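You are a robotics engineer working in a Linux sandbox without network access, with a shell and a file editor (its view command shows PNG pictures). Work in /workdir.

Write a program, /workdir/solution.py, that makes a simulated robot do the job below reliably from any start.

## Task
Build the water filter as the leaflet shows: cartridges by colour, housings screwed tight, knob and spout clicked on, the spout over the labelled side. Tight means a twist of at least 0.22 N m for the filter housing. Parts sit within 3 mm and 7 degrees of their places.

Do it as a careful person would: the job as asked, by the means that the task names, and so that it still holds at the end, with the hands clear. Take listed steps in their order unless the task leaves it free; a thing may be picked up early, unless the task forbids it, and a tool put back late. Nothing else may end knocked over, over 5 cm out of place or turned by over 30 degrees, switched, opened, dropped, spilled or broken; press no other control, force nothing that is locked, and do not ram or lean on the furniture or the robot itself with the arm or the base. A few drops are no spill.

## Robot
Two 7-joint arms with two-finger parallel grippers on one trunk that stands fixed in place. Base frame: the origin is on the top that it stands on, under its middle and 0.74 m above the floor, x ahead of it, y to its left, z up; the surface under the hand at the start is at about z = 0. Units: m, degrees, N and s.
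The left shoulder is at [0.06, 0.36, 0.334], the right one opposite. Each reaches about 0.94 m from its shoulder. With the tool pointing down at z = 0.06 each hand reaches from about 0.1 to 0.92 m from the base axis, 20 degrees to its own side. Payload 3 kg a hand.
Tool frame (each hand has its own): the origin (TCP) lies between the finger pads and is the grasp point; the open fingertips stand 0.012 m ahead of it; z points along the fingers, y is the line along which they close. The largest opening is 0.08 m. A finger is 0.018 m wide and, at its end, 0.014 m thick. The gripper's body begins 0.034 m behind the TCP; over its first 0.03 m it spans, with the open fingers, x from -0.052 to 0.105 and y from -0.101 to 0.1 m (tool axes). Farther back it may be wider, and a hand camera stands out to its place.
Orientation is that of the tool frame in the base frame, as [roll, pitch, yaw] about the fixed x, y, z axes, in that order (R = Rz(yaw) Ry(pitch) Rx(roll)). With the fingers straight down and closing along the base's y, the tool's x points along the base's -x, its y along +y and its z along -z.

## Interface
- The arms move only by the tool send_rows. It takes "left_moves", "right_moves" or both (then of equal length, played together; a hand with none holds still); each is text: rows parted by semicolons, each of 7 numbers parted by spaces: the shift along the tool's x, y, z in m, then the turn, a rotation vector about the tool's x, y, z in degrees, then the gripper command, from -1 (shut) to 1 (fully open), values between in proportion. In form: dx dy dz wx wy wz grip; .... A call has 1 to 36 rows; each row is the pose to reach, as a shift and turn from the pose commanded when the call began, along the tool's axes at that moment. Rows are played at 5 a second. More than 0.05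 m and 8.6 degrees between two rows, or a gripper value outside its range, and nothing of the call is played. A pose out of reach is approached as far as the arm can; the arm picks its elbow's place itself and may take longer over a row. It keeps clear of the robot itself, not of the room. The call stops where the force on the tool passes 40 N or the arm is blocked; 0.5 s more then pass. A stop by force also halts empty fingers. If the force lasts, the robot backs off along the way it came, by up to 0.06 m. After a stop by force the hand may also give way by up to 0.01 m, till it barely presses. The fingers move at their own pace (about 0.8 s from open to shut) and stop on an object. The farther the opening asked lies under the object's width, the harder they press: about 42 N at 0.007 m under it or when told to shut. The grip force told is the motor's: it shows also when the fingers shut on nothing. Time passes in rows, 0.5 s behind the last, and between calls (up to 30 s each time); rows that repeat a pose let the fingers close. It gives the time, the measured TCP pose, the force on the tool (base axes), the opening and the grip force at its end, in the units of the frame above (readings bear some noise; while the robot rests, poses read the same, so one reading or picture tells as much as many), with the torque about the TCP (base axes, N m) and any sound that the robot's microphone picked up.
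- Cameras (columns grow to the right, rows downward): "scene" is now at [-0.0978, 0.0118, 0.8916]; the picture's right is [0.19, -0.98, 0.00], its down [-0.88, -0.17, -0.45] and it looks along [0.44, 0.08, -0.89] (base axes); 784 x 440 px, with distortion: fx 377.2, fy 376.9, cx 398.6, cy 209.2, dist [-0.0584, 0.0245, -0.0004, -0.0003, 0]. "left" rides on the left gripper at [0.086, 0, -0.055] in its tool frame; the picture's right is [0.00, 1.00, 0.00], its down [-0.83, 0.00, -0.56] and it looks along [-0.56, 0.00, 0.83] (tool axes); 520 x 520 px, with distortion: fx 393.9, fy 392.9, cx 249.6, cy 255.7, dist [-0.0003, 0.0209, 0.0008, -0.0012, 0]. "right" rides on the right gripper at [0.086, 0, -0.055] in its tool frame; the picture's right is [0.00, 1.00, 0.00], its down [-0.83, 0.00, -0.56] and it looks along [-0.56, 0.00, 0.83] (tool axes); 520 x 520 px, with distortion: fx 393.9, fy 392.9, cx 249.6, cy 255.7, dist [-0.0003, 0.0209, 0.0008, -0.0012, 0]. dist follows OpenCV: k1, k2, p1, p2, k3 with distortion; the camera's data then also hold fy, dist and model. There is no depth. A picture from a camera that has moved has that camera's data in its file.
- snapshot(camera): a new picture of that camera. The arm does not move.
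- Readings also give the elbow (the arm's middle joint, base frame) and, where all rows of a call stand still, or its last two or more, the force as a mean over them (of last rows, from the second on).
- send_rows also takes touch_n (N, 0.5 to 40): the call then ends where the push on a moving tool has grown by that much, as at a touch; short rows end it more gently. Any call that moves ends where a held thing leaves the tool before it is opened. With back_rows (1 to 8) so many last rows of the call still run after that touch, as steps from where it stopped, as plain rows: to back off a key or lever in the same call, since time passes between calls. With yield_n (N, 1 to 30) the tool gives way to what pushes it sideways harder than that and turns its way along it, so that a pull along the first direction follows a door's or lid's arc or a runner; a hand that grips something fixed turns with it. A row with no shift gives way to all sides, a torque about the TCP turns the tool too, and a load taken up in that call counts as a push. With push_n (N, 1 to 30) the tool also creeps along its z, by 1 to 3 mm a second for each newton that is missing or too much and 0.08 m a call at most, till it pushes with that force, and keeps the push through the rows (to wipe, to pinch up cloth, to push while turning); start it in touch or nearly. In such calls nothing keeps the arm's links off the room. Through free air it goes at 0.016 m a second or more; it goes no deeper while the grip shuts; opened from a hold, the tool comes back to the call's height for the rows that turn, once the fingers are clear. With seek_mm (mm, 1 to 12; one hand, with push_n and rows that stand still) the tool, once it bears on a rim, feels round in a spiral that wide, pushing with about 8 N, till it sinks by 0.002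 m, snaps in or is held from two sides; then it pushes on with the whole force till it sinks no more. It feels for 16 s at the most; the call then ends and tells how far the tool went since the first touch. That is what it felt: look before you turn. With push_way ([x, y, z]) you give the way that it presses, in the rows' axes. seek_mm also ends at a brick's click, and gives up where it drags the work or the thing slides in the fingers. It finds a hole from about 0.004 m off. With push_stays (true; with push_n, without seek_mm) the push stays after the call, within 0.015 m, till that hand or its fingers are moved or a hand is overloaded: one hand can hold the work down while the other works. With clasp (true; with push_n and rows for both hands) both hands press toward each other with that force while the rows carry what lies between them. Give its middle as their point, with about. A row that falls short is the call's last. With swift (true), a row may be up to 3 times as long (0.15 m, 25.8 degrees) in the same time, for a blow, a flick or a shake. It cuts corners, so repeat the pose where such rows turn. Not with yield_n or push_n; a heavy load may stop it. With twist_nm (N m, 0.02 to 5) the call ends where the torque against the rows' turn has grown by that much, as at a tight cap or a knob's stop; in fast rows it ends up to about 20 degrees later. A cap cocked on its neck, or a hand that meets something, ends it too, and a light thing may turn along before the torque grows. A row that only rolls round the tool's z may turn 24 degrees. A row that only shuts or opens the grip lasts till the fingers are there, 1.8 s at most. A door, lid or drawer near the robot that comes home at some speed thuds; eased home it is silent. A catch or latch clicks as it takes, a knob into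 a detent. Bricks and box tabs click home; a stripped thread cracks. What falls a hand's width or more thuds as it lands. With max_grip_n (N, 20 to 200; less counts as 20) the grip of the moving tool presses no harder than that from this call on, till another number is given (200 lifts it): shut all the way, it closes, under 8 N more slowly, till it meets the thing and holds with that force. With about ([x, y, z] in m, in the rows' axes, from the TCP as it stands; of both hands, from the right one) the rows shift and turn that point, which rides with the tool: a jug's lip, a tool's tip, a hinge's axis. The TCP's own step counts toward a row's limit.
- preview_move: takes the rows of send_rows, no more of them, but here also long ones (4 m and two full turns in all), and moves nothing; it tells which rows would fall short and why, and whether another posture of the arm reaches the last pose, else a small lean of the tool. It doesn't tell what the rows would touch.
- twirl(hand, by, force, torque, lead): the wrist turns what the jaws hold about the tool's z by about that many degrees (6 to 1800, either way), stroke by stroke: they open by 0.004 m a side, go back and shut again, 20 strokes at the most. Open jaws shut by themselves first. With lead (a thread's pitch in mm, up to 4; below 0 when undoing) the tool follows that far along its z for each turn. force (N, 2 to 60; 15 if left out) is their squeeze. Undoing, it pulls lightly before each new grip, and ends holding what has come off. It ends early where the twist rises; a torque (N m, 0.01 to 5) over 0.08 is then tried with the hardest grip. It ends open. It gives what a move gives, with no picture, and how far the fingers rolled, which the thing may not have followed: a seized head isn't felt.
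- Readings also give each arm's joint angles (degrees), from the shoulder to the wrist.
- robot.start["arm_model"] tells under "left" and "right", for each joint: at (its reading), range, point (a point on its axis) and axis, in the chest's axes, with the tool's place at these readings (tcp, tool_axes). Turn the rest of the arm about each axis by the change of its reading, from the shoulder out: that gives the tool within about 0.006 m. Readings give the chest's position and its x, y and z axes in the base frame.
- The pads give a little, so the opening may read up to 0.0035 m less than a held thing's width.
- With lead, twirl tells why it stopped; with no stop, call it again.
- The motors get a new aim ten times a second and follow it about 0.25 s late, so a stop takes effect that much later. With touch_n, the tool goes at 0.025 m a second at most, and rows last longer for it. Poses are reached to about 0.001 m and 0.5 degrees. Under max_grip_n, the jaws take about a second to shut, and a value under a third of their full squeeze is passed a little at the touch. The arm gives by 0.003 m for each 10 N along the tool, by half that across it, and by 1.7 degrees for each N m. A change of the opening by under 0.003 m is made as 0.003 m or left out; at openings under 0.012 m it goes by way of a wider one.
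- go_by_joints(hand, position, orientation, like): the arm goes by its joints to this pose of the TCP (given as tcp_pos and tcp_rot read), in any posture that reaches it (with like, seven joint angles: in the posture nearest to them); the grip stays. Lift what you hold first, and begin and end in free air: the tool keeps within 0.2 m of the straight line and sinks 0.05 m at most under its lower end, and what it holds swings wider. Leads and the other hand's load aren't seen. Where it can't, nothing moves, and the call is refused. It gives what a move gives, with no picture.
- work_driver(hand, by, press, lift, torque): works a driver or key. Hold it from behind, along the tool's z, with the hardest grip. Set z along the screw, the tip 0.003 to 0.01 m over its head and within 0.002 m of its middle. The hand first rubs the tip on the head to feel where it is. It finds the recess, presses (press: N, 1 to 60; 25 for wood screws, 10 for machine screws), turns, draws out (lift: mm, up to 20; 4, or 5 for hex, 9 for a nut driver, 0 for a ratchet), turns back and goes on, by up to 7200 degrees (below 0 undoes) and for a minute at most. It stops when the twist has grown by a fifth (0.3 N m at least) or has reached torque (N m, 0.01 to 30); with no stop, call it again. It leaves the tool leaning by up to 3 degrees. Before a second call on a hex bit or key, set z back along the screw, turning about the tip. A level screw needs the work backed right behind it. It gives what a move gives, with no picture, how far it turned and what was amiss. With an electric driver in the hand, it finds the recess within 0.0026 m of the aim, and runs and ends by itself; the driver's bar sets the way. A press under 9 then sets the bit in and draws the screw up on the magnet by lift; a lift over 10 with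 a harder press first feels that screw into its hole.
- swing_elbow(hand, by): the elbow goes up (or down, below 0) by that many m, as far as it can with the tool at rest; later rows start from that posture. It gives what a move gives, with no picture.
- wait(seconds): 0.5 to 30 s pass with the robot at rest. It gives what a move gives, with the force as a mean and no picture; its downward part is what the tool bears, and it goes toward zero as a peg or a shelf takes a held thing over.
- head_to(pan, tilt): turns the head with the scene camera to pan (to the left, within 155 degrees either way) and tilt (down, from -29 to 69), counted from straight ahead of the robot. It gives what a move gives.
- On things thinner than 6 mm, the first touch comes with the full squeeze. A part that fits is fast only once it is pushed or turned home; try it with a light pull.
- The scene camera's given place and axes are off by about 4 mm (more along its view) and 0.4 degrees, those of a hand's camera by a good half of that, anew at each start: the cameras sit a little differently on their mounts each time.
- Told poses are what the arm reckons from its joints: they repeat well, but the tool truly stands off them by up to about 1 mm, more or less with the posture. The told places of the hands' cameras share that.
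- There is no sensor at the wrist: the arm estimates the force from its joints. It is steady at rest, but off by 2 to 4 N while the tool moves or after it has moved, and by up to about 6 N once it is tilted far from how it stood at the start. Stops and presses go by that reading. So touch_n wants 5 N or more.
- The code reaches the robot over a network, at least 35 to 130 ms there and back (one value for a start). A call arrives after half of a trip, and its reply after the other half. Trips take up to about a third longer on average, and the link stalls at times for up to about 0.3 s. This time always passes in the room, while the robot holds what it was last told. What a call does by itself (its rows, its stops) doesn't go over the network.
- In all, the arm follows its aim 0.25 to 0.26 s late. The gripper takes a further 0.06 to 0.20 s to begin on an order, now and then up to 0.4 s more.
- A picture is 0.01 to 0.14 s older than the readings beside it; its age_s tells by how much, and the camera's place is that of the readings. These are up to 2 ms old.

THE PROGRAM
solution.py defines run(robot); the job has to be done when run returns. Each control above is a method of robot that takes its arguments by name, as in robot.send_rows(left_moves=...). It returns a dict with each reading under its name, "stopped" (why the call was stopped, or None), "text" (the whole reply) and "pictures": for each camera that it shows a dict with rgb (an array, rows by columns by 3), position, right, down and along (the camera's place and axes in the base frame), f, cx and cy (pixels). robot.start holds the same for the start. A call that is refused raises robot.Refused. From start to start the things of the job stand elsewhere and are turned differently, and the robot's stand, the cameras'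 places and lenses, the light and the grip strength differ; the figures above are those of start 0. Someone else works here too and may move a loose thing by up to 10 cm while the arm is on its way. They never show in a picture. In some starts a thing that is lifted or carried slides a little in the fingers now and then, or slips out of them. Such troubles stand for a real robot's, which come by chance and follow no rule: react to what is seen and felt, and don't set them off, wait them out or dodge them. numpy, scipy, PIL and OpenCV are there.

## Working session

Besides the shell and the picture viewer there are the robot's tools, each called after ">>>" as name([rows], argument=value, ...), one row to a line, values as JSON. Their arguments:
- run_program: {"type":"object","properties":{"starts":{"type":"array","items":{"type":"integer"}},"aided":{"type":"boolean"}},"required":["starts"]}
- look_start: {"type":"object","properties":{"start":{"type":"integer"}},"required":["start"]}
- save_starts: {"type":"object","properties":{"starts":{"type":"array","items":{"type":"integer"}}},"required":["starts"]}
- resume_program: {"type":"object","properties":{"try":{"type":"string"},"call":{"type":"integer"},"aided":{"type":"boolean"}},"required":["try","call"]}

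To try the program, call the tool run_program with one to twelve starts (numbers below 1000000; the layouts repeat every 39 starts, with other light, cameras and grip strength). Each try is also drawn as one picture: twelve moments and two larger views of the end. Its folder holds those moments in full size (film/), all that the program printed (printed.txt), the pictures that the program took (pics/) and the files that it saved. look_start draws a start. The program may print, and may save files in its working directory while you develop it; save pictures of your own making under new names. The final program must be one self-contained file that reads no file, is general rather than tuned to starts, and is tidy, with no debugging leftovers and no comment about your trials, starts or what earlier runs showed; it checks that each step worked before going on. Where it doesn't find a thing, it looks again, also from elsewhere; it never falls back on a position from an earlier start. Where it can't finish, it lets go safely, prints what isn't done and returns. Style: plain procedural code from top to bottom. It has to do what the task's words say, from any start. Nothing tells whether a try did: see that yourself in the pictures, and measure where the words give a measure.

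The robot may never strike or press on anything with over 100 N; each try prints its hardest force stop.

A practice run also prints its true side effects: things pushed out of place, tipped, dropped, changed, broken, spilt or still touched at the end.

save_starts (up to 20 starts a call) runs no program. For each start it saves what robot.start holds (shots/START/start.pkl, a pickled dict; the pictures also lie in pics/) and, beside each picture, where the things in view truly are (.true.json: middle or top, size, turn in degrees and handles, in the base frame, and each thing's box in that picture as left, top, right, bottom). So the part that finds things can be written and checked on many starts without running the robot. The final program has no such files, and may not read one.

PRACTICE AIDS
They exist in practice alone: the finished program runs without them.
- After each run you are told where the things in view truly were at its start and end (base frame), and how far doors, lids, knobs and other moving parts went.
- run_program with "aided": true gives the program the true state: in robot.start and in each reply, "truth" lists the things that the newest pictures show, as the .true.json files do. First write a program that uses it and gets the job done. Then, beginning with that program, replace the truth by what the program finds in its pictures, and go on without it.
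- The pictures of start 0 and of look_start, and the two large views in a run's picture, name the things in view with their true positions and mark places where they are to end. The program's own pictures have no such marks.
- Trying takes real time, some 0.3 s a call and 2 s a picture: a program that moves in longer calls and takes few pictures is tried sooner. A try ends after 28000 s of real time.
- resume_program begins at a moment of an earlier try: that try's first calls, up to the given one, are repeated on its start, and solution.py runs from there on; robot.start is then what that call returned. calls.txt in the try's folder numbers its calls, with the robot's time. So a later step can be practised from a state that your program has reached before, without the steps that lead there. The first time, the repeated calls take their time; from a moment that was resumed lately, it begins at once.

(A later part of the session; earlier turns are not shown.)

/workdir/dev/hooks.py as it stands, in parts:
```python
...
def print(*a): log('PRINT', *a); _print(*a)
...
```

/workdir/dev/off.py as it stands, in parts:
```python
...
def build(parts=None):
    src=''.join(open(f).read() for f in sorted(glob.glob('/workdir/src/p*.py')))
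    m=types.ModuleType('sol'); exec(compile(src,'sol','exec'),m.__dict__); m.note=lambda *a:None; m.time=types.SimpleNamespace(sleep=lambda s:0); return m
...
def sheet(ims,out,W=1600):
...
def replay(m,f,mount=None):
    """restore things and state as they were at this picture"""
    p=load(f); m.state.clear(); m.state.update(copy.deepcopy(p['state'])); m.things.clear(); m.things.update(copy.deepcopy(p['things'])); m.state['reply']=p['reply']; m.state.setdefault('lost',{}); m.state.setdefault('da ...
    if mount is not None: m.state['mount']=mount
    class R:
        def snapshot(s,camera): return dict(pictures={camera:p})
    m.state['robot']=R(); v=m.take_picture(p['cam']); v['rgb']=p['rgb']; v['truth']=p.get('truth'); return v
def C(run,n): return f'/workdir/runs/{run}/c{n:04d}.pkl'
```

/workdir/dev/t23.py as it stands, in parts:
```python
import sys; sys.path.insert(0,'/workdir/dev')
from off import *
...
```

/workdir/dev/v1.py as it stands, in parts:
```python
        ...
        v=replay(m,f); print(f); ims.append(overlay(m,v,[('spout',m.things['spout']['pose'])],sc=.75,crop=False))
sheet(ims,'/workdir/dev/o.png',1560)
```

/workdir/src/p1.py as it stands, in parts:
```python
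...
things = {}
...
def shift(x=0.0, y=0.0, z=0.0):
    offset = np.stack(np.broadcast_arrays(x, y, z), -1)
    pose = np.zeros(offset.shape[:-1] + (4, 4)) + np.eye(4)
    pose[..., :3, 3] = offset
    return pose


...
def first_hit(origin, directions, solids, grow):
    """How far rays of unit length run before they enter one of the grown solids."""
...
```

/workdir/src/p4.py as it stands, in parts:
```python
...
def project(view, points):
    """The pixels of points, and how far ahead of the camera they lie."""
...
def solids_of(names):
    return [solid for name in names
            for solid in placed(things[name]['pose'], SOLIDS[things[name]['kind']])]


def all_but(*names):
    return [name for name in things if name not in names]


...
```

>>> run_program(starts=[4,12,16,22], aided=true)

```text
start 4: the program ran to its end; ended at 214 s after 104 calls; force stops 0; side effects: none; picture: runs/040_start4/film.png
truly, at the start (base frame, m): filter base middle [0.297, -0.097, 0.032], turned 95.0 degrees; sealing ring middle [0.475, 0.078, 0.023], turned -99.0 degrees; sediment cartridge middle [0.202, 0.229, 0.056], turned -81.0 degrees; sealing ring middle [0.461, -0.007, 0.023], turned -99.0 degrees; carbon cartridge middle [0.238, 0.37, 0.056], turned 96.0 degrees; sealing ring middle [0.447, -0.093, 0.023], turned -99.0 degrees; mineral cartridge middle [0.259, 0.19, 0.056], turned -87.0 degrees; filter housing middle [0.274, -0.319, 0.028], turned 106.0 degrees; filter housing middle [0.415, -0.467, 0.028], turned 150.0 degrees; filter housing middle [0.517, -0.296, 0.028], turned 103.0 degrees; valve knob middle [0.509, 0.159, 0.01], turned -27.0 degrees; filter spout middle [0.441, -0.192, 0.095], turned -9.0 degrees; filter leaflet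 middle [0.647, 0.009, 0.133], turned -88.0 degrees; ribbed parts board middle [0.457, -0.03, 0.016], turned -99.0 degrees
truly, at the end (base frame, m): filter base middle [0.298, -0.096, 0.032], turned 95.0 degrees; sealing ring middle [0.475, 0.078, 0.023], turned -99.0 degrees; sediment cartridge middle [0.202, 0.229, 0.056], turned -81.0 degrees; sealing ring middle [0.461, -0.008, 0.023], turned -99.0 degrees; carbon cartridge middle [0.238, 0.37, 0.056], turned 96.0 degrees; sealing ring middle [0.448, -0.094, 0.023], turned -99.0 degrees; mineral cartridge middle [0.259, 0.19, 0.056], turned -87.0 degrees; filter housing middle [0.274, -0.319, 0.028], turned 106.0 degrees; filter housing middle [0.415, -0.467, 0.028], turned 150.0 degrees; filter housing middle [0.517, -0.296, 0.028], turned 103.0 degrees; valve knob middle [0.509, 0.159, 0.01], turned -27.0 degrees; filter spout middle [0.321, 0.011, 0.124], turned 95.0 degrees
The filter is built.
calls 104 time 213.9 cpu 44

start 12: the program ran to its end; ended at 296 s after 141 calls; force stops 0; side effects: none; picture: runs/040_start12/film.png
truly, at the start (base frame, m): filter base middle [0.285, -0.037, 0.032], turned -90.0 degrees; sealing ring middle [0.411, 0.068, 0.023], turned -88.0 degrees; sediment cartridge middle [0.22, 0.259, 0.056], turned -175.0 degrees; sealing ring middle [0.414, -0.019, 0.023], turned -88.0 degrees; carbon cartridge middle [0.378, 0.304, 0.056], turned 134.0 degrees; sealing ring middle [0.417, -0.106, 0.023], turned -88.0 degrees; mineral cartridge middle [0.169, 0.184, 0.056], turned 100.0 degrees; filter housing middle [0.352, -0.338, 0.028], turned 177.0 degrees; filter housing middle [0.293, -0.487, 0.028], turned 154.0 degrees; filter housing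 middle [0.569, -0.336, 0.028], turned 60.0 degrees; valve knob middle [0.329, 0.214, 0.01], turned -84.0 degrees; filter spout middle [0.431, -0.203, 0.095], turned 2.0 degrees; filter leaflet middle [0.625, 0.079, 0.133], turned -81.0 degrees; ribbed parts board middle [0.415, -0.042, 0.016], turned -88.0 degrees
truly, at the end (base frame, m): filter base middle [0.285, -0.037, 0.032], turned -89.0 degrees; sealing ring middle [0.411, 0.068, 0.023], turned -88.0 degrees; sediment cartridge middle [0.22, 0.259, 0.056], turned -175.0 degrees; sealing ring middle [0.414, -0.019, 0.023], turned -88.0 degrees; carbon cartridge middle [0.378, 0.304, 0.056], turned 134.0 degrees; sealing ring middle [0.417, -0.105, 0.023], turned -88.0 degrees; mineral cartridge middle [0.169, 0.184, 0.056], turned 100.0 degrees; filter housing middle [0.352, -0.338, 0.028], turned 177.0 degrees; filter housing middle [0.293, -0.487, 0.028], turned 154.0 degrees; filter housing middle [0.569, -0.336, 0.028], turned 60.0 degrees; valve knob middle [0.329, 0.214, 0.01], turned -84.0 degrees; filter spout middle [0.252, -0.142, 0.124], turned -91.0 degrees
The filter is built.
calls 141 time 296.2 cpu 71

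start 16: the program ran to its end; ended at 288 s after 141 calls; force stops 1, the hardest at 40 N; side effects: none; picture: runs/040_start16/film.png
truly, at the start (base frame, m): filter base middle [0.263, 0.021, 0.032], turned -84.0 degrees; sealing ring middle [0.457, 0.117, 0.023], turned -90.0 degrees; sediment cartridge middle [0.418, 0.233, 0.056], turned -115.0 degrees; sealing ring middle [0.457, 0.03, 0.023], turned -90.0 degrees; carbon cartridge middle [0.274, 0.439, 0.056], turned -62.0 degrees; sealing ring middle [0.456, -0.057, 0.023], turned -90.0 degrees; mineral cartridge middle [0.295, 0.247, 0.056], turned -77.0 degrees; filter housing middle [0.364, -0.252, 0.028], turned -93.0 degrees; filter housing middle [0.255, -0.284, 0.028], turned -36.0 degrees; filter housing middle [0.471, -0.313, 0.028], turned 45.0 degrees; valve knob middle [0.585, 0.272, 0.01], turned 45.0 degrees; filter spout middle [0.466, -0.155, 0.095], turned 0.0 degrees; filter leaflet middle [0.658, -0.064, 0.133], turned -88.0 degrees; ribbed parts board middle [0.457, 0.007, 0.016], turned -90.0 degrees
truly, at the end (base frame, m): filter base middle [0.263, 0.021, 0.032], turned -84.0 degrees; sealing ring middle [0.457, 0.117, 0.023], turned -90.0 degrees; sediment cartridge middle [0.418, 0.233, 0.056], turned -115.0 degrees; sealing ring middle [0.457, 0.03, 0.023], turned -90.0 degrees; carbon cartridge middle [0.274, 0.439, 0.056], turned -62.0 degrees; sealing ring middle [0.456, -0.057, 0.023], turned -90.0 degrees; mineral cartridge middle [0.295, 0.247, 0.056], turned -77.0 degrees; filter housing middle [0.337, -0.251, 0.028], turned 179.0 degrees; filter housing middle [0.219, -0.333, 0.028], turned -127.0 degrees; filter housing middle [0.563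, -0.401, 0.028], turned 137.0 degrees; valve knob middle [0.585, 0.272, 0.01], turned 45.0 degrees; filter spout middle [0.241, -0.086, 0.124], turned -86.0 degrees
The filter is built.
calls 141 time 288.0 cpu 184

start 22: the program ran to its end; ended at 599 s after 250 calls; force stops 0; side effects: none; picture: runs/040_start22/film.png
truly, at the start (base frame, m): filter base middle [0.245, 0.075, 0.032], turned 85.0 degrees; sealing ring middle [0.439, 0.135, 0.023], turned -95.0 degrees; sediment cartridge middle [0.314, 0.377, 0.056], turned -146.0 degrees; sealing ring middle [0.432, 0.048, 0.023], turned -95.0 degrees; carbon cartridge middle [0.387, 0.465, 0.056], turned -80.0 degrees; sealing ring middle [0.425, -0.039, 0.023], turned -95.0 degrees; mineral cartridge middle [0.381, 0.265, 0.056], turned -175.0 degrees; filter housing middle [0.244, -0.241, 0.028], turned -85.0 degrees; filter housing middle [0.352, -0.373, 0.028], turned -70.0 degrees; filter housing middle [0.496, -0.276, 0.028], turned 126.0 degrees; valve knob middle [0.382, 0.358, 0.01], turned 5.0 degrees; filter spout middle [0.426, -0.137, 0.095], turned -5.0 degrees; filter leaflet middle [0.6, 0.043, 0.133], turned -90.0 degrees; ribbed parts board middle [0.43, 0.025, 0.016], turned -95.0 degrees
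truly, at the end (base frame, m): filter base middle [0.248, 0.074, 0.032], turned 84.0 degrees; sealing ring middle [0.439, 0.135, 0.023], turned -95.0 degrees; sediment cartridge middle [0.314, 0.377, 0.056], turned -146.0 degrees; sealing ring middle [0.432, 0.048, 0.023], turned -95.0 degrees; carbon cartridge middle [0.387, 0.465, 0.056], turned -80.0 degrees; sealing ring middle [0.425, -0.039, 0.023], turned -95.0 degrees; mineral cartridge middle [0.381, 0.265, 0.056], turned -175.0 degrees; filter housing middle [0.244, -0.241, 0.028], turned -85.0 degrees; filter housing middle [0.352, -0.373, 0.028], turned -70.0 degrees; filter housing middle [0.496, -0.276, 0.028], turned 126.0 degrees; valve knob middle [0.382, 0.358, 0.01], turned 5.0 degrees; filter spout middle [0.291, 0.173, 0.124], turned 82.0 degrees; lid middle [0.64, -0.74, 0.283], turned -90.0 degrees
Trouble: the spout does not go into its seat
Trouble: the spout does not go into its seat
Trouble: the spout is not where it was
Trouble: the spout does not click home
The filter is built.
calls 250 time 598.8 cpu 120
```

```bash
cd /workdir; for s in 4 12 16 22; do echo == $s; grep "SITE\|PRINT Tr\| grip \| hold \|touch \|seek \|survey\|thud\|left the\|over \|fitted" runs/040_start$s/log.txt | cut -c1-120; done
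```

```text
== 4
33 t73 SITE left spout cost 0.51 lean 0 h0   [ 0.4479 -0.1505  0.0125] [ 49.  17.   5.  92.  -3.  72. -44.] 0.0 0.0
41 t86 grip left spout z 0.1499 F [-0.4, -0.4, -2.2] M [0.06, -0.17, 0.06] gap 0.0093 33.2
46 t92    >> send_rows ['heard: thud']
62 t115 survey [] [('spout', [0.414, -0.141, 0.026], 97)]
63 t143 SITE left spout cost 1.16 lean -115 h87   [ 0.4137 -0.1411  0.0259] [ 59.  20.  -4. 111.  12.  33. -23.] 0.0 0.0
74 t161 grip left spout z 0.0271 F [-1.0, -0.3, -1.3] M [0.03, -0.02, -0.16] gap 0.009 32.5
75 t164 SITE pass left cost 0.56 [  -5.  -46.   35.  161.  103.   75. -114.] [  28.  -48.    2.  148.   45.   63. -166.]
79 t172 hold spout 0.56 0.56 err[0.2 0.2 -0.6] yaw -178.4/-88.0 tilt 44.5/45 change [-1.5 -0.   0.5 -1.6 -0.3 -0. ]
82 t177 grip right spout z 0.4357 F [-0.6, 1.2, 1.4] M [-0.25, 0.02, -0.08] gap 0.0094 32.8
85 t181 hold spout 0.51 0.51 err[0.7 3.8 -2.7] yaw -179.9/-88.0 tilt 44.5/45 change [-1.8 -1.   3.  -0.   1.7  0. ]
85 t181 SITE right spout cost 0.31 lean -1    [0.2863 0.0076 0.042 ] [ 47. -22.  11. 138.   3.  63.  51.] 0.0 0.0
88 t190 hold spout 0.65 0.36 err[0.5 0.3 -4.2] yaw 5.3/95.0 tilt 1.4/2 change [ 0.1  0.4  0.  -0.7 -1.2  0. ]
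91 t194 hold spout 0.67 0.17 err[0.8 0.6 -4.2] yaw 4.8/94.0 tilt 0.1/1 change [-0.  -0.   0.   0.1  0.1  0. ]
93 t197 over spout true offset [-0.9 0.6 36.5] tilt 1 yaw 94.0
95 t201 touch right -5.3 z 0.1797 F [-1.2, 1.2, 5.6] M [-0.09, 0.15, 0.16] gap 0.0094 33.0
100 t208 fitted spout true offset [-0.9 -0.4 -0.5] tilt 0 yaw 95.0
101 t209 SITE right spout cost 0.19 lean 0 h0   [0.288  0.0086 0.042 ] [ 68. -21. -10. 137.  -4.  63.  56.] 0.0 0.0
== 12
33 t70 SITE left spout cost 0.56 lean 0 h0   [ 0.4304 -0.1695  0.0125] [ 58.  19.  -3.  90.  -0.  73. -34.] 0.0 0.0
37 t76 SITE left spout cost 0.50 lean 0 h0   [ 0.4303 -0.1639  0.0125] [ 57.  17.  -2.  92.   0.  72. -34.] 0.0 0.0
43 t85 grip left spout z 0.1501 F [-0.3, 1.5, 1.1] M [-0.15, 0.03, 0.13] gap 0.0092 39.6
48 t92    >> send_rows ['heard: thud']
64 t116 survey [] [('spout', [0.371, -0.157, 0.027], 97)]
65 t143 SITE right spout cost 0.53 lean -60 h73   [ 0.3715 -0.1566  0.0265] [  5.   3.   0. 129.   9.  83.   6.] 0.0 0.0
74 t155 grip right spout z 0.0185 F [-1.5, -1.2, -0.6] M [0.01, -0.42, -0.31] gap 0.0085 39.2
75 t158 SITE right spout cost 1.00 lean -60 h73   [ 0.58  -0.52   0.009] [-13. -24.  -3. 165.  50.  26.  91.] 0.0 0.0
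99 t197 survey [] [('spout', [0.578, -0.519, 0.01], 92)]
100 t222 SITE right spout cost 0.53 lean 120 h41   [ 0.578  -0.5186  0.0104] [-15.  16.   0. 110.  -7.  81. -13.] 0.0 0.
109 t235 grip right spout z 0.0181 F [-0.5, -0.3, -0.3] M [-0.19, 0.05, -0.26] gap 0.0168 39.4
110 t238 SITE pass right cost 0.47 [ 35. -36.  -3. 164.  97.  54.  54.] [ 29. -47.   1. 148.  45.  62.  14.]
114 t245 hold spout 0.42 0.42 err[-0.7 1.6 1.1] yaw 1.3/90.0 tilt 44.3/45 change [1.6 0.1 0.3 1.4 0.5 0.1]
117 t250 grip left spout z 0.4362 F [-1.5, 1.2, 1.2] M [-0.14, -0.08, 0.07] gap 0.0092 39.2
120 t254 hold spout 0.52 0.52 err[2.0 -0.3 -1.3] yaw 1.3/90.0 tilt 44.4/45 change [-2.7 -0.2  4.   0.   0.  -0. ]
120 t254 SITE left spout cost 0.26 lean 0    [ 0.2851 -0.1419  0.042 ] [  67.   -1.   -1.  116.    0.   65. -114.] 0.0 0
123 t261 hold spout 0.44 0.34 err[0.8 -0.5 -3.2] yaw -179.7/-90.0 tilt 2.9/1 change [-0.2 -0.1  0.   0.2  2.8  0. ]
126 t266 hold spout 0.59 0.31 err[0.1 -0.7 -3.0] yaw -179.6/-90.0 tilt 0.5/2 change [-0.  -0.1  0.   0.2  0.4 -0. ]
128 t268 over spout true offset [-0.6 0.2 36.5] tilt 3 yaw -90.0
129 t270 touch left 12.0 z 0.1979 F [-0.9, -0.5, 0.6] M [-0.09, -0.27, 0.02] gap 0.0092 38.8
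130 t281 seek left 0.0 z 0.1822 F [-1.0, 1.3, 1.5] M [-0.31, 0.11, 0.06] gap 0.0094 38.8
131 t283 touch left -3.8 z 0.1821 F [-0.2, 2.0, 2.0] M [-0.3, 0.05, 0.1] gap 0.0094 38.5
136 t290 fitted spout true offset [-0.6 0.2 -0.5] tilt 0 yaw -91.0
137 t291 SITE left spout cost 0.20 lean 0 h0   [ 0.2855 -0.1421  0.042 ] [  68.   -1.   -2.  116.   -0.   64. -114.] 0.0
== 16
33 t69 SITE left spout cost 0.54 lean 0 h0   [ 0.4687 -0.1213  0.0125] [ 54.  17.  -4.  93.  -0.  73. -34.] 0.0 0.0
37 t74 SITE left spout cost 0.49 lean 0 h0   [ 0.4666 -0.1168  0.0125] [ 49.  16.   1.  94.  -2.  72. -39.] 0.0 0.0
44 t83 grip left spout z 0.1503 F [0.2, -0.4, 0.8] M [0.0, 0.01, -0.05] gap 0.0093 43.2
49 t90    >> send_rows ['heard: thud']
65 t113 survey [] [('spout', [0.472, -0.139, 0.01], 92), ('housing 1', [0.517, -0.451, 0.028], 90), ('housing 2', [0.338
66 t146 SITE right spout cost 0.50 lean 120 h50   [ 0.4715 -0.1393  0.0104] [ 26.  -5.   2. 138. -11.  73. -18.] 0.0 0.0
75 t158 grip right spout z 0.0163 F [0.9, -1.4, 0.5] M [0.13, 0.0, 0.03] gap 0.009 42.2
76 t161 SITE right spout cost 0.49 lean 120 h50   [ 0.35  -0.45   0.009] [-18. -32.  -6. 169. -50.  42. -76.] 0.0 0.0
100 t195 survey [] [('housing 1', [0.516, -0.451, 0.028], 90), ('housing 2', [0.338, -0.188, 0.029], 90), ('housing 3', 
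101 t226 SITE right spout cost 0.56 lean -90 h4   [ 0.3485 -0.4537  0.0104] [-51. -38.  30. 166.  26.  52.  47.] 0.0 0.0
110 t238 grip right spout z 0.0157 F [0.6, -0.7, 0.5] M [0.01, 0.18, 0.03] gap 0.0166 43.0
111 t241 SITE pass right cost 0.50 [ 44. -37.  -2. 159.  55.  39. -86.] [  28.  -48.    2.  148.   45.   63. -166.]
115 t249 hold spout 0.54 0.54 err[0.7 -3.4 -2.3] yaw 90.0/-97.0 tilt 47.0/46 change [ 3.1 -0.  -0.3  3.3  2.1 -0. ]
118 t255 grip left spout z 0.4284 F [0.3, 2.4, 1.0] M [-0.11, 0.18, -0.11] gap 0.0093 42.4
121 t258 hold spout 0.56 0.56 err[3.3 -4.2 -1.2] yaw 88.7/-98.0 tilt 47.1/46 change [ 4.   0.1 -0.2 -0.  -1.  -0. ]
121 t258 SITE left spout cost 0.22 lean 0    [ 0.2736 -0.0846  0.042 ] [  50.  -11.   14.  128.    2.   63. -110.] 0.0 0
124 t264 hold spout 0.78 0.32 err[1.9 -2.0 -2.4] yaw -173.8/-86.0 tilt 1.3/1 change [ 0.1  0.1  0.  -0.  -1.3  0. ]
127 t268 hold spout 0.61 0.19 err[2.2 -1.1 -2.8] yaw -173.8/-86.0 tilt 0.2/2 change [-0.   0.1  0.  -0.1  0.  -0. ]
129 t270 over spout true offset [-1.8 -0.0 34.5] tilt 2 yaw -86.0
131 t274 touch left -5.3 z 0.1764 F [0.3, 0.9, 3.6] M [0.07, 0.2, 0.11] gap 0.0093 42.6
136 t282 fitted spout true offset [-0.8 1.0 -0.5] tilt 0 yaw -86.0
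137 t283 SITE left spout cost 0.19 lean 0 h0   [ 0.2741 -0.0846  0.042 ] [  75.  -10.  -10.  127.   -2.   63. -108.] 0.0
== 22
33 t70 SITE right spout cost 0.66 lean 0 h0   [ 0.422  -0.1005  0.0125] [-25. -33.  51. 135.  30.  70. 101.] 0.0 0.0
37 t76 SITE right spout cost 0.65 lean 0 h0   [ 0.4302 -0.0982  0.0125] [-26. -32.  53. 134.  29.  69. 106.] 0.0 0.0
44 t86 grip right spout z 0.1504 F [-0.5, -0.1, 0.6] M [0.05, 0.15, -0.03] gap 0.0092 41.1
49 t92    >> send_rows ['heard: thud']
65 t117 survey [] [('spout', [0.357, -0.079, 0.01], 92)]
66 t142 SITE right spout cost 0.49 lean 120 h50   [ 0.3567 -0.0791  0.0104] [ 42. -14.   1. 149. -18.  69. -30.] 0.0 0.0
75 t155 grip right spout z 0.0160 F [2.4, -0.6, -0.5] M [0.03, 0.42, -0.13] gap 0.009 40.8
76 t158 SITE right spout cost 0.48 lean 120 h50   [ 0.62  -0.39   0.009] [ -4.  11.  -1. 122. -39.  51. -69.] 0.0 0.0
100 t197 survey [] [('spout', [0.621, -0.391, 0.01], 92)]
101 t224 SITE right spout cost 0.49 lean -90 h4   [ 0.6207 -0.391   0.0104] [ -5.  10.  -2. 122.   3.  49.  81.] 0.0 0.0
110 t236 grip right spout z 0.0190 F [0.4, -1.3, 0.5] M [0.21, 0.1, -0.15] gap 0.0165 41.1
111 t239 SITE pass right cost 3.29 [ 44. -37.  -2. 159.  55.  39. -86.] [  28.  -48.    2.  148.   45.   63. -166.]
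115 t250 hold spout 0.57 0.57 err[1.2 -0.2 -0.1] yaw 89.5/-91.0 tilt 45.6/45 change [-2.4  0.1  2.4  0.9  0.4  0.1]
118 t255 grip left spout z 0.4331 F [-0.3, -1.5, 1.4] M [0.29, -0.13, -0.03] gap 0.0095 41.1
121 t259 hold spout 0.66 0.66 err[2.9 -2.4 -2.1] yaw 90.9/-92.0 tilt 45.7/45 change [ 0.8 -0.1  2.5 -0.   0.8 -0. ]
121 t259 SITE left spout cost 0.24 lean 0    [ 0.4237 -0.098   0.0125] [  51.    5.    1.  108.    1.   67. -118.] 0.0 0
124 t266 hold spout 0.83 0.36 err[1.4 -0.0 -3.2] yaw -169.2/-80.0 tilt 2.0/1 change [ 0.2 -0.3  0.   0.5 -1.8 -0. ]
127 t273 touch left 15.4 z 0.1684 F [-0.8, -0.4, 0.5] M [0.09, 0.0, -0.03] gap 0.0095 40.8
128 t290 seek left 0.0 z 0.1676 F [-3.1, -1.1, 9.8] M [-0.03, 0.07, -0.03] gap 0.0095 40.8
129 t292 touch left 14.7 z 0.1677 F [-0.3, -0.4, 1.2] M [-0.19, -0.03, -0.15] gap 0.0095 41.2
130 t309 seek left 0.0 z 0.1664 F [-1.6, 1.2, 8.1] M [0.2, -0.01, 0.0] gap 0.0095 41.4
131 t311 touch left 13.3 z 0.1663 F [-0.9, -0.6, 1.1] M [0.16, 0.0, 0.02] gap 0.0095 40.9
131 t311 PRINT Trouble: the spout does not go into its seat
137 t319 SITE left spout cost 0.34 lean 0    [ 0.4218 -0.1006  0.0125] [ 53.   5.  -1. 108.  -1.  66. -86.] 0.0 0.0
140 t330 hold spout 0.87 0.37 err[-0.7 0.6 -4.6] yaw -139.3/-49.0 tilt 2.8/2 change [ 0.2  0.1  0.  -0.4 -2.7 -0. ]
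143 t338 touch left 13.3 z 0.1663 F [0.3, -0.2, 1.1] M [0.07, -0.03, 0.15] gap 0.0095 41.0
144 t355 seek left 0.0 z 0.1653 F [0.0, -1.5, 7.1] M [-0.05, -0.29, -0.14] gap 0.0095 40.7
145 t356 touch left 12.4 z 0.1654 F [-0.1, -1.4, 1.5] M [-0.03, -0.05, 0.07] gap 0.0095 41.1
146 t373 seek left 0.0 z 0.1640 F [-1.5, 2.9, 8.4] M [0.2, -0.07, -0.06] gap 0.0095 41.0
147 t374 touch left 11.2 z 0.1642 F [-0.9, 0.1, 1.5] M [-0.09, -0.23, -0.08] gap 0.0095 41.3
147 t374 PRINT Trouble: the spout does not go into its seat
153 t382 SITE left spout cost 0.59 lean 3    [0.62 0.46 0.  ] [ -7.   5.  -3. 107.  -1.  71. -10.] 0.0 0.0
156 t389 hold spout 0.69 0.21 err[-0.8 -0.8 -6.8] yaw 0.0/91.0 tilt 0.6/1 change [ 0.   0.2  0.  -0.5 -0.4 -0. ]
164 t402 SITE left spout cost 1.86 lean 0 h0   [0.62 0.46 0.  ] [-10.   3.   0. 111.  -0.  65. -10.] 0.0 0.0
166 t403 PRINT Trouble: the spout is not where it was
181 t426 survey [] [('spout', [0.558, 0.453, 0.01], 92)]
182 t453 SITE left spout cost 0.98 lean 120 h42 aside[-24.7 24.7 0.0]  [0.5582 0.453  0.0104] [ -1.  -0.  -8. 141.  45. 
192 t470 grip left spout z 0.0181 F [0.6, 1.4, 1.9] M [-0.16, 0.12, -0.05] gap 0.0165 41.1
194 t475 SITE pass left cost 0.69 [ 35. -36.  -3. 164.  97.  54.  54.] [ 29. -47.   1. 148.  45.  62.  14.]
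199 t483 hold spout 0.49 0.49 err[-2.6 -0.6 -0.4] yaw -2.2/91.0 tilt 44.0/45 change [ 0.4  0.2 -0.1 -2.4  1.   0.5]
202 t488 grip right spout z 0.4359 F [-0.3, -0.7, 0.9] M [-0.02, -0.18, -0.31] gap 0.0092 41.1
205 t492 hold spout 0.58 0.58 err[-0.3 -1.7 0.4] yaw -1.9/91.0 tilt 43.8/44 change [-2.5  1.2 -0.4 -0.   0.5 -0. ]
205 t492 SITE right spout cost 0.48 lean 0    [0.2536 0.1801 0.042 ] [ 76.   3.  -6. 111.  -0.  65.  75.] 0.0 0.0
208 t497 hold spout 0.58 0.36 err[-1.2 -0.5 0.1] yaw -4.5/88.0 tilt 1.4/1 change [-0.1 -0.2  0.   0.5  1.4 -0. ]
211 t502 hold spout 0.55 0.24 err[-1.5 -0.9 0.8] yaw -4.6/88.0 tilt 0.7/1 change [-0.  -0.1  0.   0.1  0.5  0. ]
213 t504 over spout true offset [3.8 0.9 31.5] tilt 2 yaw 88.0
214 t506 touch right 14.6 z 0.1962 F [-0.5, -0.6, 0.7] M [0.03, 0.14, -0.18] gap 0.0092 40.9
215 t523 seek right 0.0 z 0.1953 F [-1.6, -1.9, 9.0] M [-0.05, 0.17, -0.2] gap 0.0092 40.7
216 t525 touch right 12.9 z 0.1945 F [-0.2, -1.5, -0.4] M [0.03, 0.12, -0.19] gap 0.0092 41.0
217 t543 seek right 0.0 z 0.1780 F [0.5, 2.0, 5.8] M [0.33, 0.18, -0.19] gap 0.0092 41.1
218 t544 touch right -4.0 z 0.1776 F [-2.0, 6.3, -0.5] M [0.27, -0.13, -0.26] gap 0.0092 41.0
223 t553 PRINT Trouble: the spout does not click home
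229 t561 SITE right spout cost 0.75 lean -2   daring [0.2585 0.1788 0.042 ] [ 73.   3.  -2. 112.  -2.  64.  77.] 0.0 0.0
232 t570 hold spout 0.71 0.36 err[-0.4 2.0 -1.8] yaw -6.0/81.0 tilt 0.9/1 change [-0.  -0.6  0.   1.   0.3  0. ]
235 t575 hold spout 0.73 0.22 err[0.3 1.7 -1.8] yaw -5.2/82.0 tilt 0.1/1 change [ 0.  -0.1  0.   0.1 -0.1  0. ]
237 t577 over spout true offset [1.4 -2.5 33.5] tilt 1 yaw 82.0
239 t581 touch right -3.8 z 0.1778 F [-0.1, -1.1, -0.2] M [-0.1, 0.05, -0.11] gap 0.0092 41.1
244 t589 fitted spout true offset [0.4 -2.5 -0.5] tilt 0 yaw 82.0
245 t590 SITE right spout cost 0.83 lean 0 h0  daring [0.2596 0.1777 0.042 ] [ 72.   4.  -3. 111.   0.  66.  75.] 0.0 0.
```

```bash
cd /workdir && grep ">>\|SITE\|survey\|down" runs/040_start16/log.txt | cut -c1-330; sed -n 76,86p runs/040_start16/calls.txt | cut -c1-200
```

```text
33 t69 SITE left spout cost 0.54 lean 0 h0   [ 0.4687 -0.1213  0.0125] [ 54.  17.  -4.  93.  -0.  73. -34.] 0.0 0.0
37 t74 SITE left spout cost 0.49 lean 0 h0   [ 0.4666 -0.1168  0.0125] [ 49.  16.   1.  94.  -2.  72. -39.] 0.0 0.0
42 t82 down [-0.7 -0.6 3.0] z 0.1533 F [0.0, 0.6, 1.1] M [-0.18, -0.02, -0.04] gap 0.0282 0.0
49 t90    >> send_rows ['heard: thud']
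65 t113 survey [] [('spout', [0.472, -0.139, 0.01], 92), ('housing 1', [0.517, -0.451, 0.028], 90), ('housing 2', [0.338, -0.188, 0.029], 90), ('housing 3', [0.165, -0.296, 0.029], 90), ('knob', [0.241, -0.017, 0.033], 1)]
66 t146 SITE right spout cost 0.50 lean 120 h50   [ 0.4715 -0.1393  0.0104] [ 26.  -5.   2. 138. -11.  73. -18.] 0.0 0.0
73 t156 down [-0.0 0.1 2.8] z 0.0188 F [1.0, -1.3, 0.3] M [0.05, -0.02, 0.1] gap 0.0278 0.0
76 t161 SITE right spout cost 0.49 lean 120 h50   [ 0.35  -0.45   0.009] [-18. -32.  -6. 169. -50.  42. -76.] 0.0 0.0
81 t168    >> send_rows ['stopped in row 6 (right hand): the force on the tool passed its limit at 40 N (the readings are from after the stop); the commanded pose is now the measured one']
100 t195 survey [] [('housing 1', [0.516, -0.451, 0.028], 90), ('housing 2', [0.338, -0.188, 0.029], 90), ('housing 3', [0.166, -0.295, 0.029], 90), ('knob', [0.24, -0.018, 0.033], 5), ('spout', [0.349, -0.454, 0.01], 92)]
101 t226 SITE right spout cost 0.56 lean -90 h4   [ 0.3485 -0.4537  0.0104] [-51. -38.  30. 166.  26.  52.  47.] 0.0 0.0
108 t236 down [0.1 0.5 2.5] z 0.0181 F [0.9, -0.4, 0.7] M [-0.01, 0.07, -0.02] gap 0.0278 0.1
111 t241 SITE pass right cost 0.50 [ 44. -37.  -2. 159.  55.  39. -86.] [  28.  -48.    2.  148.   45.   63. -166.]
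121 t258 SITE left spout cost 0.22 lean 0    [ 0.2736 -0.0846  0.042 ] [  50.  -11.   14.  128.    2.   63. -110.] 0.0 0.0
132 t274    >> send_rows ['heard: snap']
137 t283 SITE left spout cost 0.19 lean 0 h0   [ 0.2741 -0.0846  0.042 ] [  75.  -10.  -10.  127.   -2.   63. -108.] 0.0 0.0
76 160.9 s send_rows
77 163.3 s go_by_joints
78 163.6 s snapshot
79 164.4 s send_rows
80 167.7 s send_rows
81 169.5 s send_rows
82 169.6 s snapshot
83 170.5 s send_rows
84 173.3 s send_rows
85 173.3 s snapshot
86 175.9 s go_by_joints
```

View /workdir/runs/040_start16/film.png

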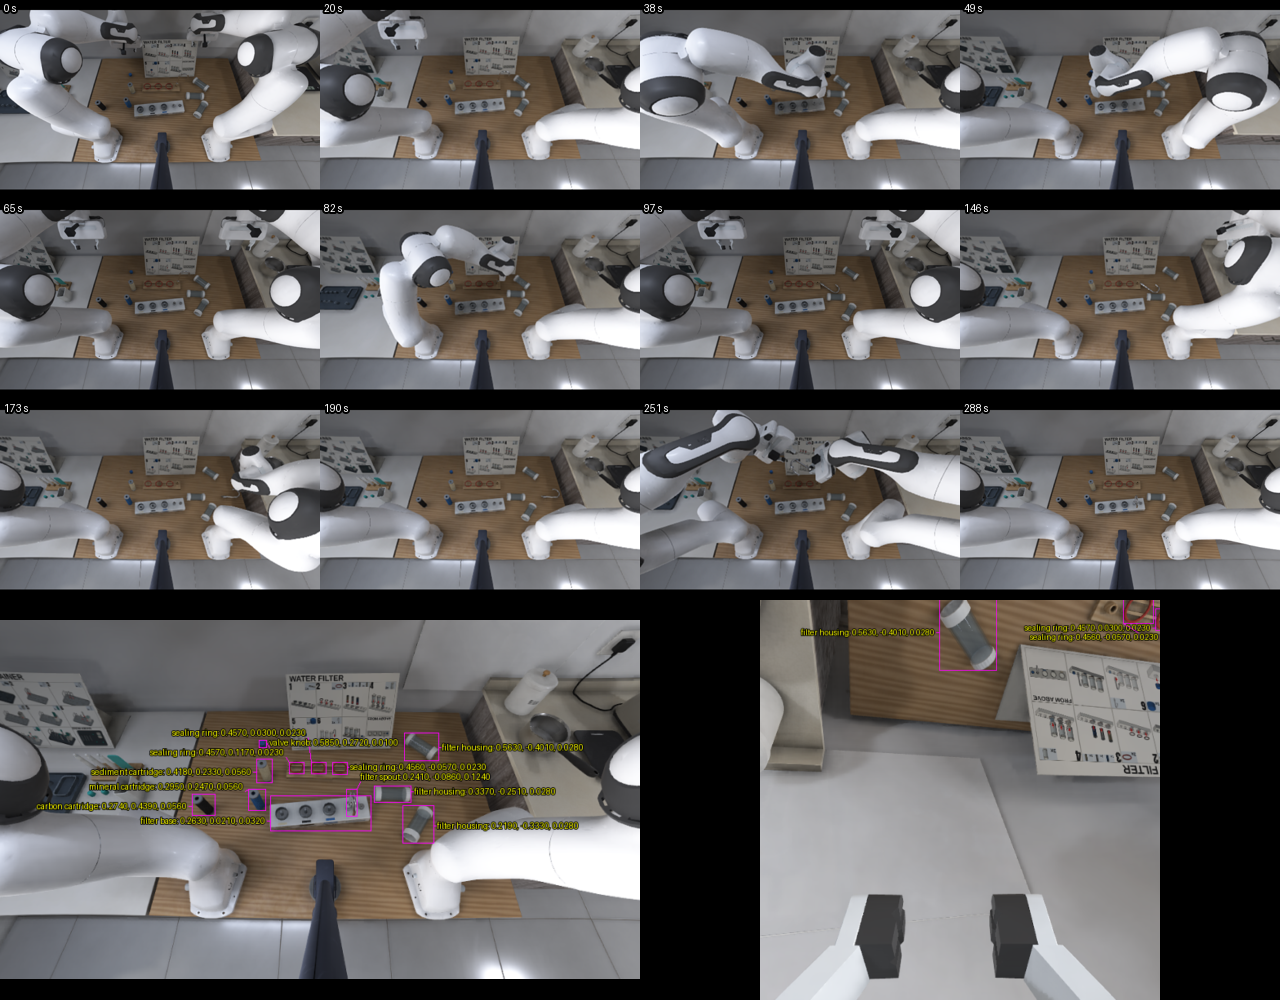

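```bash
cd /workdir && grep "knob" runs/040_start16/log.txt | cut -c1-170 | head -50; ls runs/040_start16/c00[0-6]*
```

```text
8 t8 find knob 0.91
8 t8 fit knob | 0.86 err[1.7 1.5 0.0] yaw 0.0/45.0 tilt 0.0/0
32 t65 fit knob | 0.92 err[-0.8 -0.7 0.0] yaw 0.0/45.0 tilt 0.0/0
55 t96 fit knob | 0.00 err[-0.8 -0.7 0.0] yaw 0.0/45.0 tilt 0.0/0
65 t113 find knob 0.84
65 t113 fit knob | 0.00 err[-4.3 -4.0 0.0] yaw 0.0/45.0 tilt 0.0/0 | 0.00 err[-4.3 -4.0 0.0] yaw 0.0/45.0 tilt 0.0/0
65 t113 fit knob | 0.00 err[-4.3 -4.0 0.0] yaw 0.0/45.0 tilt 180.0/0 | 0.00 err[-4.3 -4.0 0.0] yaw 0.0/45.0 tilt 180.0/0
65 t113 fit knob | 0.00 err[-4.3 -4.0 0.0] yaw 0.0/45.0 tilt 0.0/0 | 0.00 err[-4.3 -4.0 0.0] yaw 0.0/45.0 tilt 180.0/0
65 t113 fit knob | 0.00 err[-4.3 -4.0 4.0] yaw 0.0/45.0 tilt 90.0/0 | 0.00 err[-4.3 -4.0 4.0] yaw 0.0/45.0 tilt 90.0/0
65 t113 fit knob | 0.00 err[-4.3 -4.0 4.0] yaw 180.0/45.0 tilt 90.0/0 | 0.00 err[-4.3 -4.0 4.0] yaw 180.0/45.0 tilt 90.0/0
65 t113 fit knob | 0.00 err[-4.3 -4.0 4.0] yaw 0.0/45.0 tilt 90.0/0 | 0.00 err[-4.3 -4.0 4.0] yaw 180.0/45.0 tilt 90.0/0
65 t113 fit knob | 0.00 err[-4.3 -4.0 4.0] yaw 30.0/45.0 tilt 90.0/0 | 0.00 err[-4.3 -4.0 4.0] yaw 30.0/45.0 tilt 90.0/0
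65 t113 fit knob | 0.00 err[-4.3 -4.0 4.0] yaw -150.0/45.0 tilt 90.0/0 | 0.00 err[-4.3 -4.0 4.0] yaw -150.0/45.0 tilt 90.0/0
65 t113 fit knob | 0.00 err[-4.3 -4.0 4.0] yaw 30.0/45.0 tilt 90.0/0 | 0.00 err[-4.3 -4.0 4.0] yaw -150.0/45.0 tilt 90.0/0
65 t113 fit knob | 0.00 err[-4.3 -4.0 4.0] yaw 60.0/45.0 tilt 90.0/0 | 0.00 err[-4.3 -4.0 4.0] yaw 60.0/45.0 tilt 90.0/0
65 t113 fit knob | 0.00 err[-4.3 -4.0 4.0] yaw -120.0/45.0 tilt 90.0/0 | 0.00 err[-4.3 -4.0 4.0] yaw -120.0/45.0 tilt 90.0/0
65 t113 fit knob | 0.00 err[-4.3 -4.0 4.0] yaw 60.0/45.0 tilt 90.0/0 | 0.00 err[-4.3 -4.0 4.0] yaw -120.0/45.0 tilt 90.0/0
65 t113 fit knob | 0.00 err[-4.3 -4.0 4.0] yaw 90.0/45.0 tilt 90.0/0 | 0.00 err[-4.3 -4.0 4.0] yaw 90.0/45.0 tilt 90.0/0
65 t113 fit knob | 0.00 err[-4.3 -4.0 4.0] yaw -90.0/45.0 tilt 90.0/0 | 0.00 err[-4.3 -4.0 4.0] yaw -90.0/45.0 tilt 90.0/0
65 t113 fit knob | 0.00 err[-4.3 -4.0 4.0] yaw 90.0/45.0 tilt 90.0/0 | 0.00 err[-4.3 -4.0 4.0] yaw -90.0/45.0 tilt 90.0/0
65 t113 fit knob | 0.00 err[-4.3 -4.0 4.0] yaw 120.0/45.0 tilt 90.0/0 | 0.00 err[-4.3 -4.0 4.0] yaw 120.0/45.0 tilt 90.0/0
65 t113 fit knob | 0.00 err[-4.3 -4.0 4.0] yaw -60.0/45.0 tilt 90.0/0 | 0.00 err[-4.3 -4.0 4.0] yaw -60.0/45.0 tilt 90.0/0
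65 t113 fit knob | 0.00 err[-4.3 -4.0 4.0] yaw 120.0/45.0 tilt 90.0/0 | 0.00 err[-4.3 -4.0 4.0] yaw -60.0/45.0 tilt 90.0/0
65 t113 fit knob | 0.00 err[-4.3 -4.0 4.0] yaw 150.0/45.0 tilt 90.0/0 | 0.00 err[-4.3 -4.0 4.0] yaw 150.0/45.0 tilt 90.0/0
65 t113 fit knob | 0.00 err[-4.3 -4.0 4.0] yaw -30.0/45.0 tilt 90.0/0 | 0.00 err[-4.3 -4.0 4.0] yaw -30.0/45.0 tilt 90.0/0
65 t113 fit knob | 0.00 err[-4.3 -4.0 4.0] yaw 150.0/45.0 tilt 90.0/0 | 0.00 err[-4.3 -4.0 4.0] yaw -30.0/45.0 tilt 90.0/0
65 t113 find knob 0.34
65 t113 find knob 0.90
65 t113 find knob 0.90
65 t113 find knob 0.89
65 t113 fit knob | 0.00 err[-10.7 -6.3 13.1] yaw -158.0/45.0 tilt 39.2/0 | 0.00 err[-10.7 -6.3 13.1] yaw -158.0/45.0 tilt 39.2/0
65 t113 fit knob | 0.00 err[-10.7 -6.3 13.1] yaw 22.0/45.0 tilt 140.8/0 | 0.00 err[-10.7 -6.3 13.1] yaw 22.0/45.0 tilt 140.8/0
65 t113 fit knob | 0.00 err[-10.7 -6.3 13.1] yaw -158.0/45.0 tilt 39.2/0 | 0.00 err[-10.7 -6.3 13.1] yaw 22.0/45.0 tilt 140.8/0
65 t113 fit knob | 0.00 err[-21.7 -10.5 26.8] yaw -158.0/45.0 tilt 37.7/0 | 0.00 err[-21.7 -10.5 26.8] yaw -158.0/45.0 tilt 37.7/0
65 t113 fit knob | 0.00 err[-21.7 -10.5 26.8] yaw 22.0/45.0 tilt 142.3/0 | 0.00 err[-21.7 -10.5 26.8] yaw 22.0/45.0 tilt 142.3/0
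65 t113 fit knob | 0.00 err[-21.7 -10.5 26.8] yaw -158.0/45.0 tilt 37.7/0 | 0.00 err[-21.7 -10.5 26.8] yaw 22.0/45.0 tilt 142.3/0
65 t113 fit knob | 0.00 err[-33.8 -15.5 44.2] yaw -159.9/45.0 tilt 42.3/0 | 0.00 err[-33.8 -15.5 44.2] yaw -159.9/45.0 tilt 42.3/0
65 t113 fit knob | 0.00 err[-33.8 -15.5 44.2] yaw 20.1/45.0 tilt 137.7/0 | 0.00 err[-33.8 -15.5 44.2] yaw 20.1/45.0 tilt 137.7/0
65 t113 fit knob | 0.00 err[-33.8 -15.5 44.2] yaw -159.9/45.0 tilt 42.3/0 | 0.00 err[-33.8 -15.5 44.2] yaw 20.1/45.0 tilt 137.7/0
65 t113 find knob 0.62
65 t113 find knob 0.12
65 t113 find knob 0.12
65 t113 fit knob | 0.51 err[-344.1 -289.3 33.1] yaw 25.3/45.0 tilt 1.1/0 | 0.56 err[-343.8 -289.2 33.8] yaw 25.3/45.0 tilt 0.7/0
65 t113 fit knob | 0.44 err[-342.6 -289.6 33.1] yaw -154.7/45.0 tilt 178.9/0 | 0.43 err[-342.6 -289.5 33.3] yaw -142.5/45.0 tilt 178.7/0
65 t113 fit knob | 0.51 err[-344.1 -289.3 33.1] yaw 25.3/45.0 tilt 1.1/0 | 0.44 err[-342.6 -289.6 33.1] yaw -154.7/45.0 tilt 178.9/0
65 t113 survey [] [('spout', [0.472, -0.139, 0.01], 92), ('housing 1', [0.517, -0.451, 0.028], 90), ('housing 2', [0.338, -0.188, 0.029], 90), ('housing 3', [0.165, -0.29
90 t178 fit knob | 0.00 err[-344.1 -289.3 33.1] yaw 25.3/45.0 tilt 1.1/0 | 0.00 err[-344.1 -289.3 33.1] yaw 25.3/45.0 tilt 1.1/0
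90 t178 fit knob | 0.39 err[-344.8 -292.4 33.1] yaw -154.7/45.0 tilt 178.9/0 | 0.40 err[-344.9 -292.7 31.6] yaw -146.9/45.0 tilt 179.7/0
90 t178 fit knob | 0.00 err[-344.1 -289.3 33.1] yaw 25.3/45.0 tilt 1.1/0 | 0.39 err[-344.8 -292.4 33.1] yaw -154.7/45.0 tilt 178.9/0
100 t195 find knob 0.84
runs/040_start16/c0006.pkl
runs/040_start16/c0007.pkl
runs/040_start16/c0008.pkl
runs/040_start16/c0011.pkl
runs/040_start16/c0013.pkl
runs/040_start16/c0015.pkl
runs/040_start16/c0017.pkl
runs/040_start16/c0021.pkl
runs/040_start16/c0023.pkl
runs/040_start16/c0025.pkl
runs/040_start16/c0027.pkl
runs/040_start16/c0030.pkl
runs/040_start16/c0031.pkl
runs/040_start16/c0032.pkl
runs/040_start16/c0036.pkl
runs/040_start16/c0039.pkl
runs/040_start16/c0053.pkl
runs/040_start16/c0054.pkl
runs/040_start16/c0055.pkl
runs/040_start16/c0058.pkl
runs/040_start16/c0060.pkl
runs/040_start16/c0063.pkl
runs/040_start16/c0065.pkl
runs/040_start16/c0068.pkl
```

```bash
cd /workdir && cat > dev/t22.py <<'E'
import sys,time; sys.path.insert(0,'/workdir/dev')
from off import *
m=build(); V=[]; ims=[]
K=m.shift(0.585,0.272,0)
for n in (53,54,55,58,60,63,65):
    v=replay(m,C('040_start16',n)); V.append(v)
    o=v['pose'][:3,3]; r=(K[:3,3]+[0,0,.01]-o); far=np.linalg.norm(r); r/=far
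    print(n,v['camera'],m.project(v,K[None,:3,3]),'robot',m.first_hit(o,r[None],v['robot'],0.0015)<far,[k for k in m.all_but('knob') if m.first_hit(o,r[None],m.solids_of([k]),0.0015)<far])
    if v['camera']!='right': ims.append(cv2.resize(v['rgb'][:,:,::-1],None,fx=.8,fy=.8))
print(m.things['leaflet']['pose'])
sheet(ims,'/workdir/dev/o.png',1100)
E
OMP_NUM_THREADS=1 python3 dev/t22.py
```

```text
53 left [[190.3004 432.8361]] robot [ True] []
54 right [[720.772  440.0629]] robot [False] []
55 scene [[321.7897 151.9772]] robot [False] []
58 left [[364.2761 445.7966]] robot [ True] []
60 left [[-1518.1157  -620.2645]] robot [False] []
63 right [[556.6755 450.5292]] robot [False] []
65 right [[-50313982.0746  63467058.1066]] robot [False] []
[[ 0.999  -0.0455  0.      0.6601]
 [ 0.0455  0.999   0.     -0.0649]
 [ 0.      0.      1.      0.    ]
 [ 0.      0.      0.      1.    ]]
```

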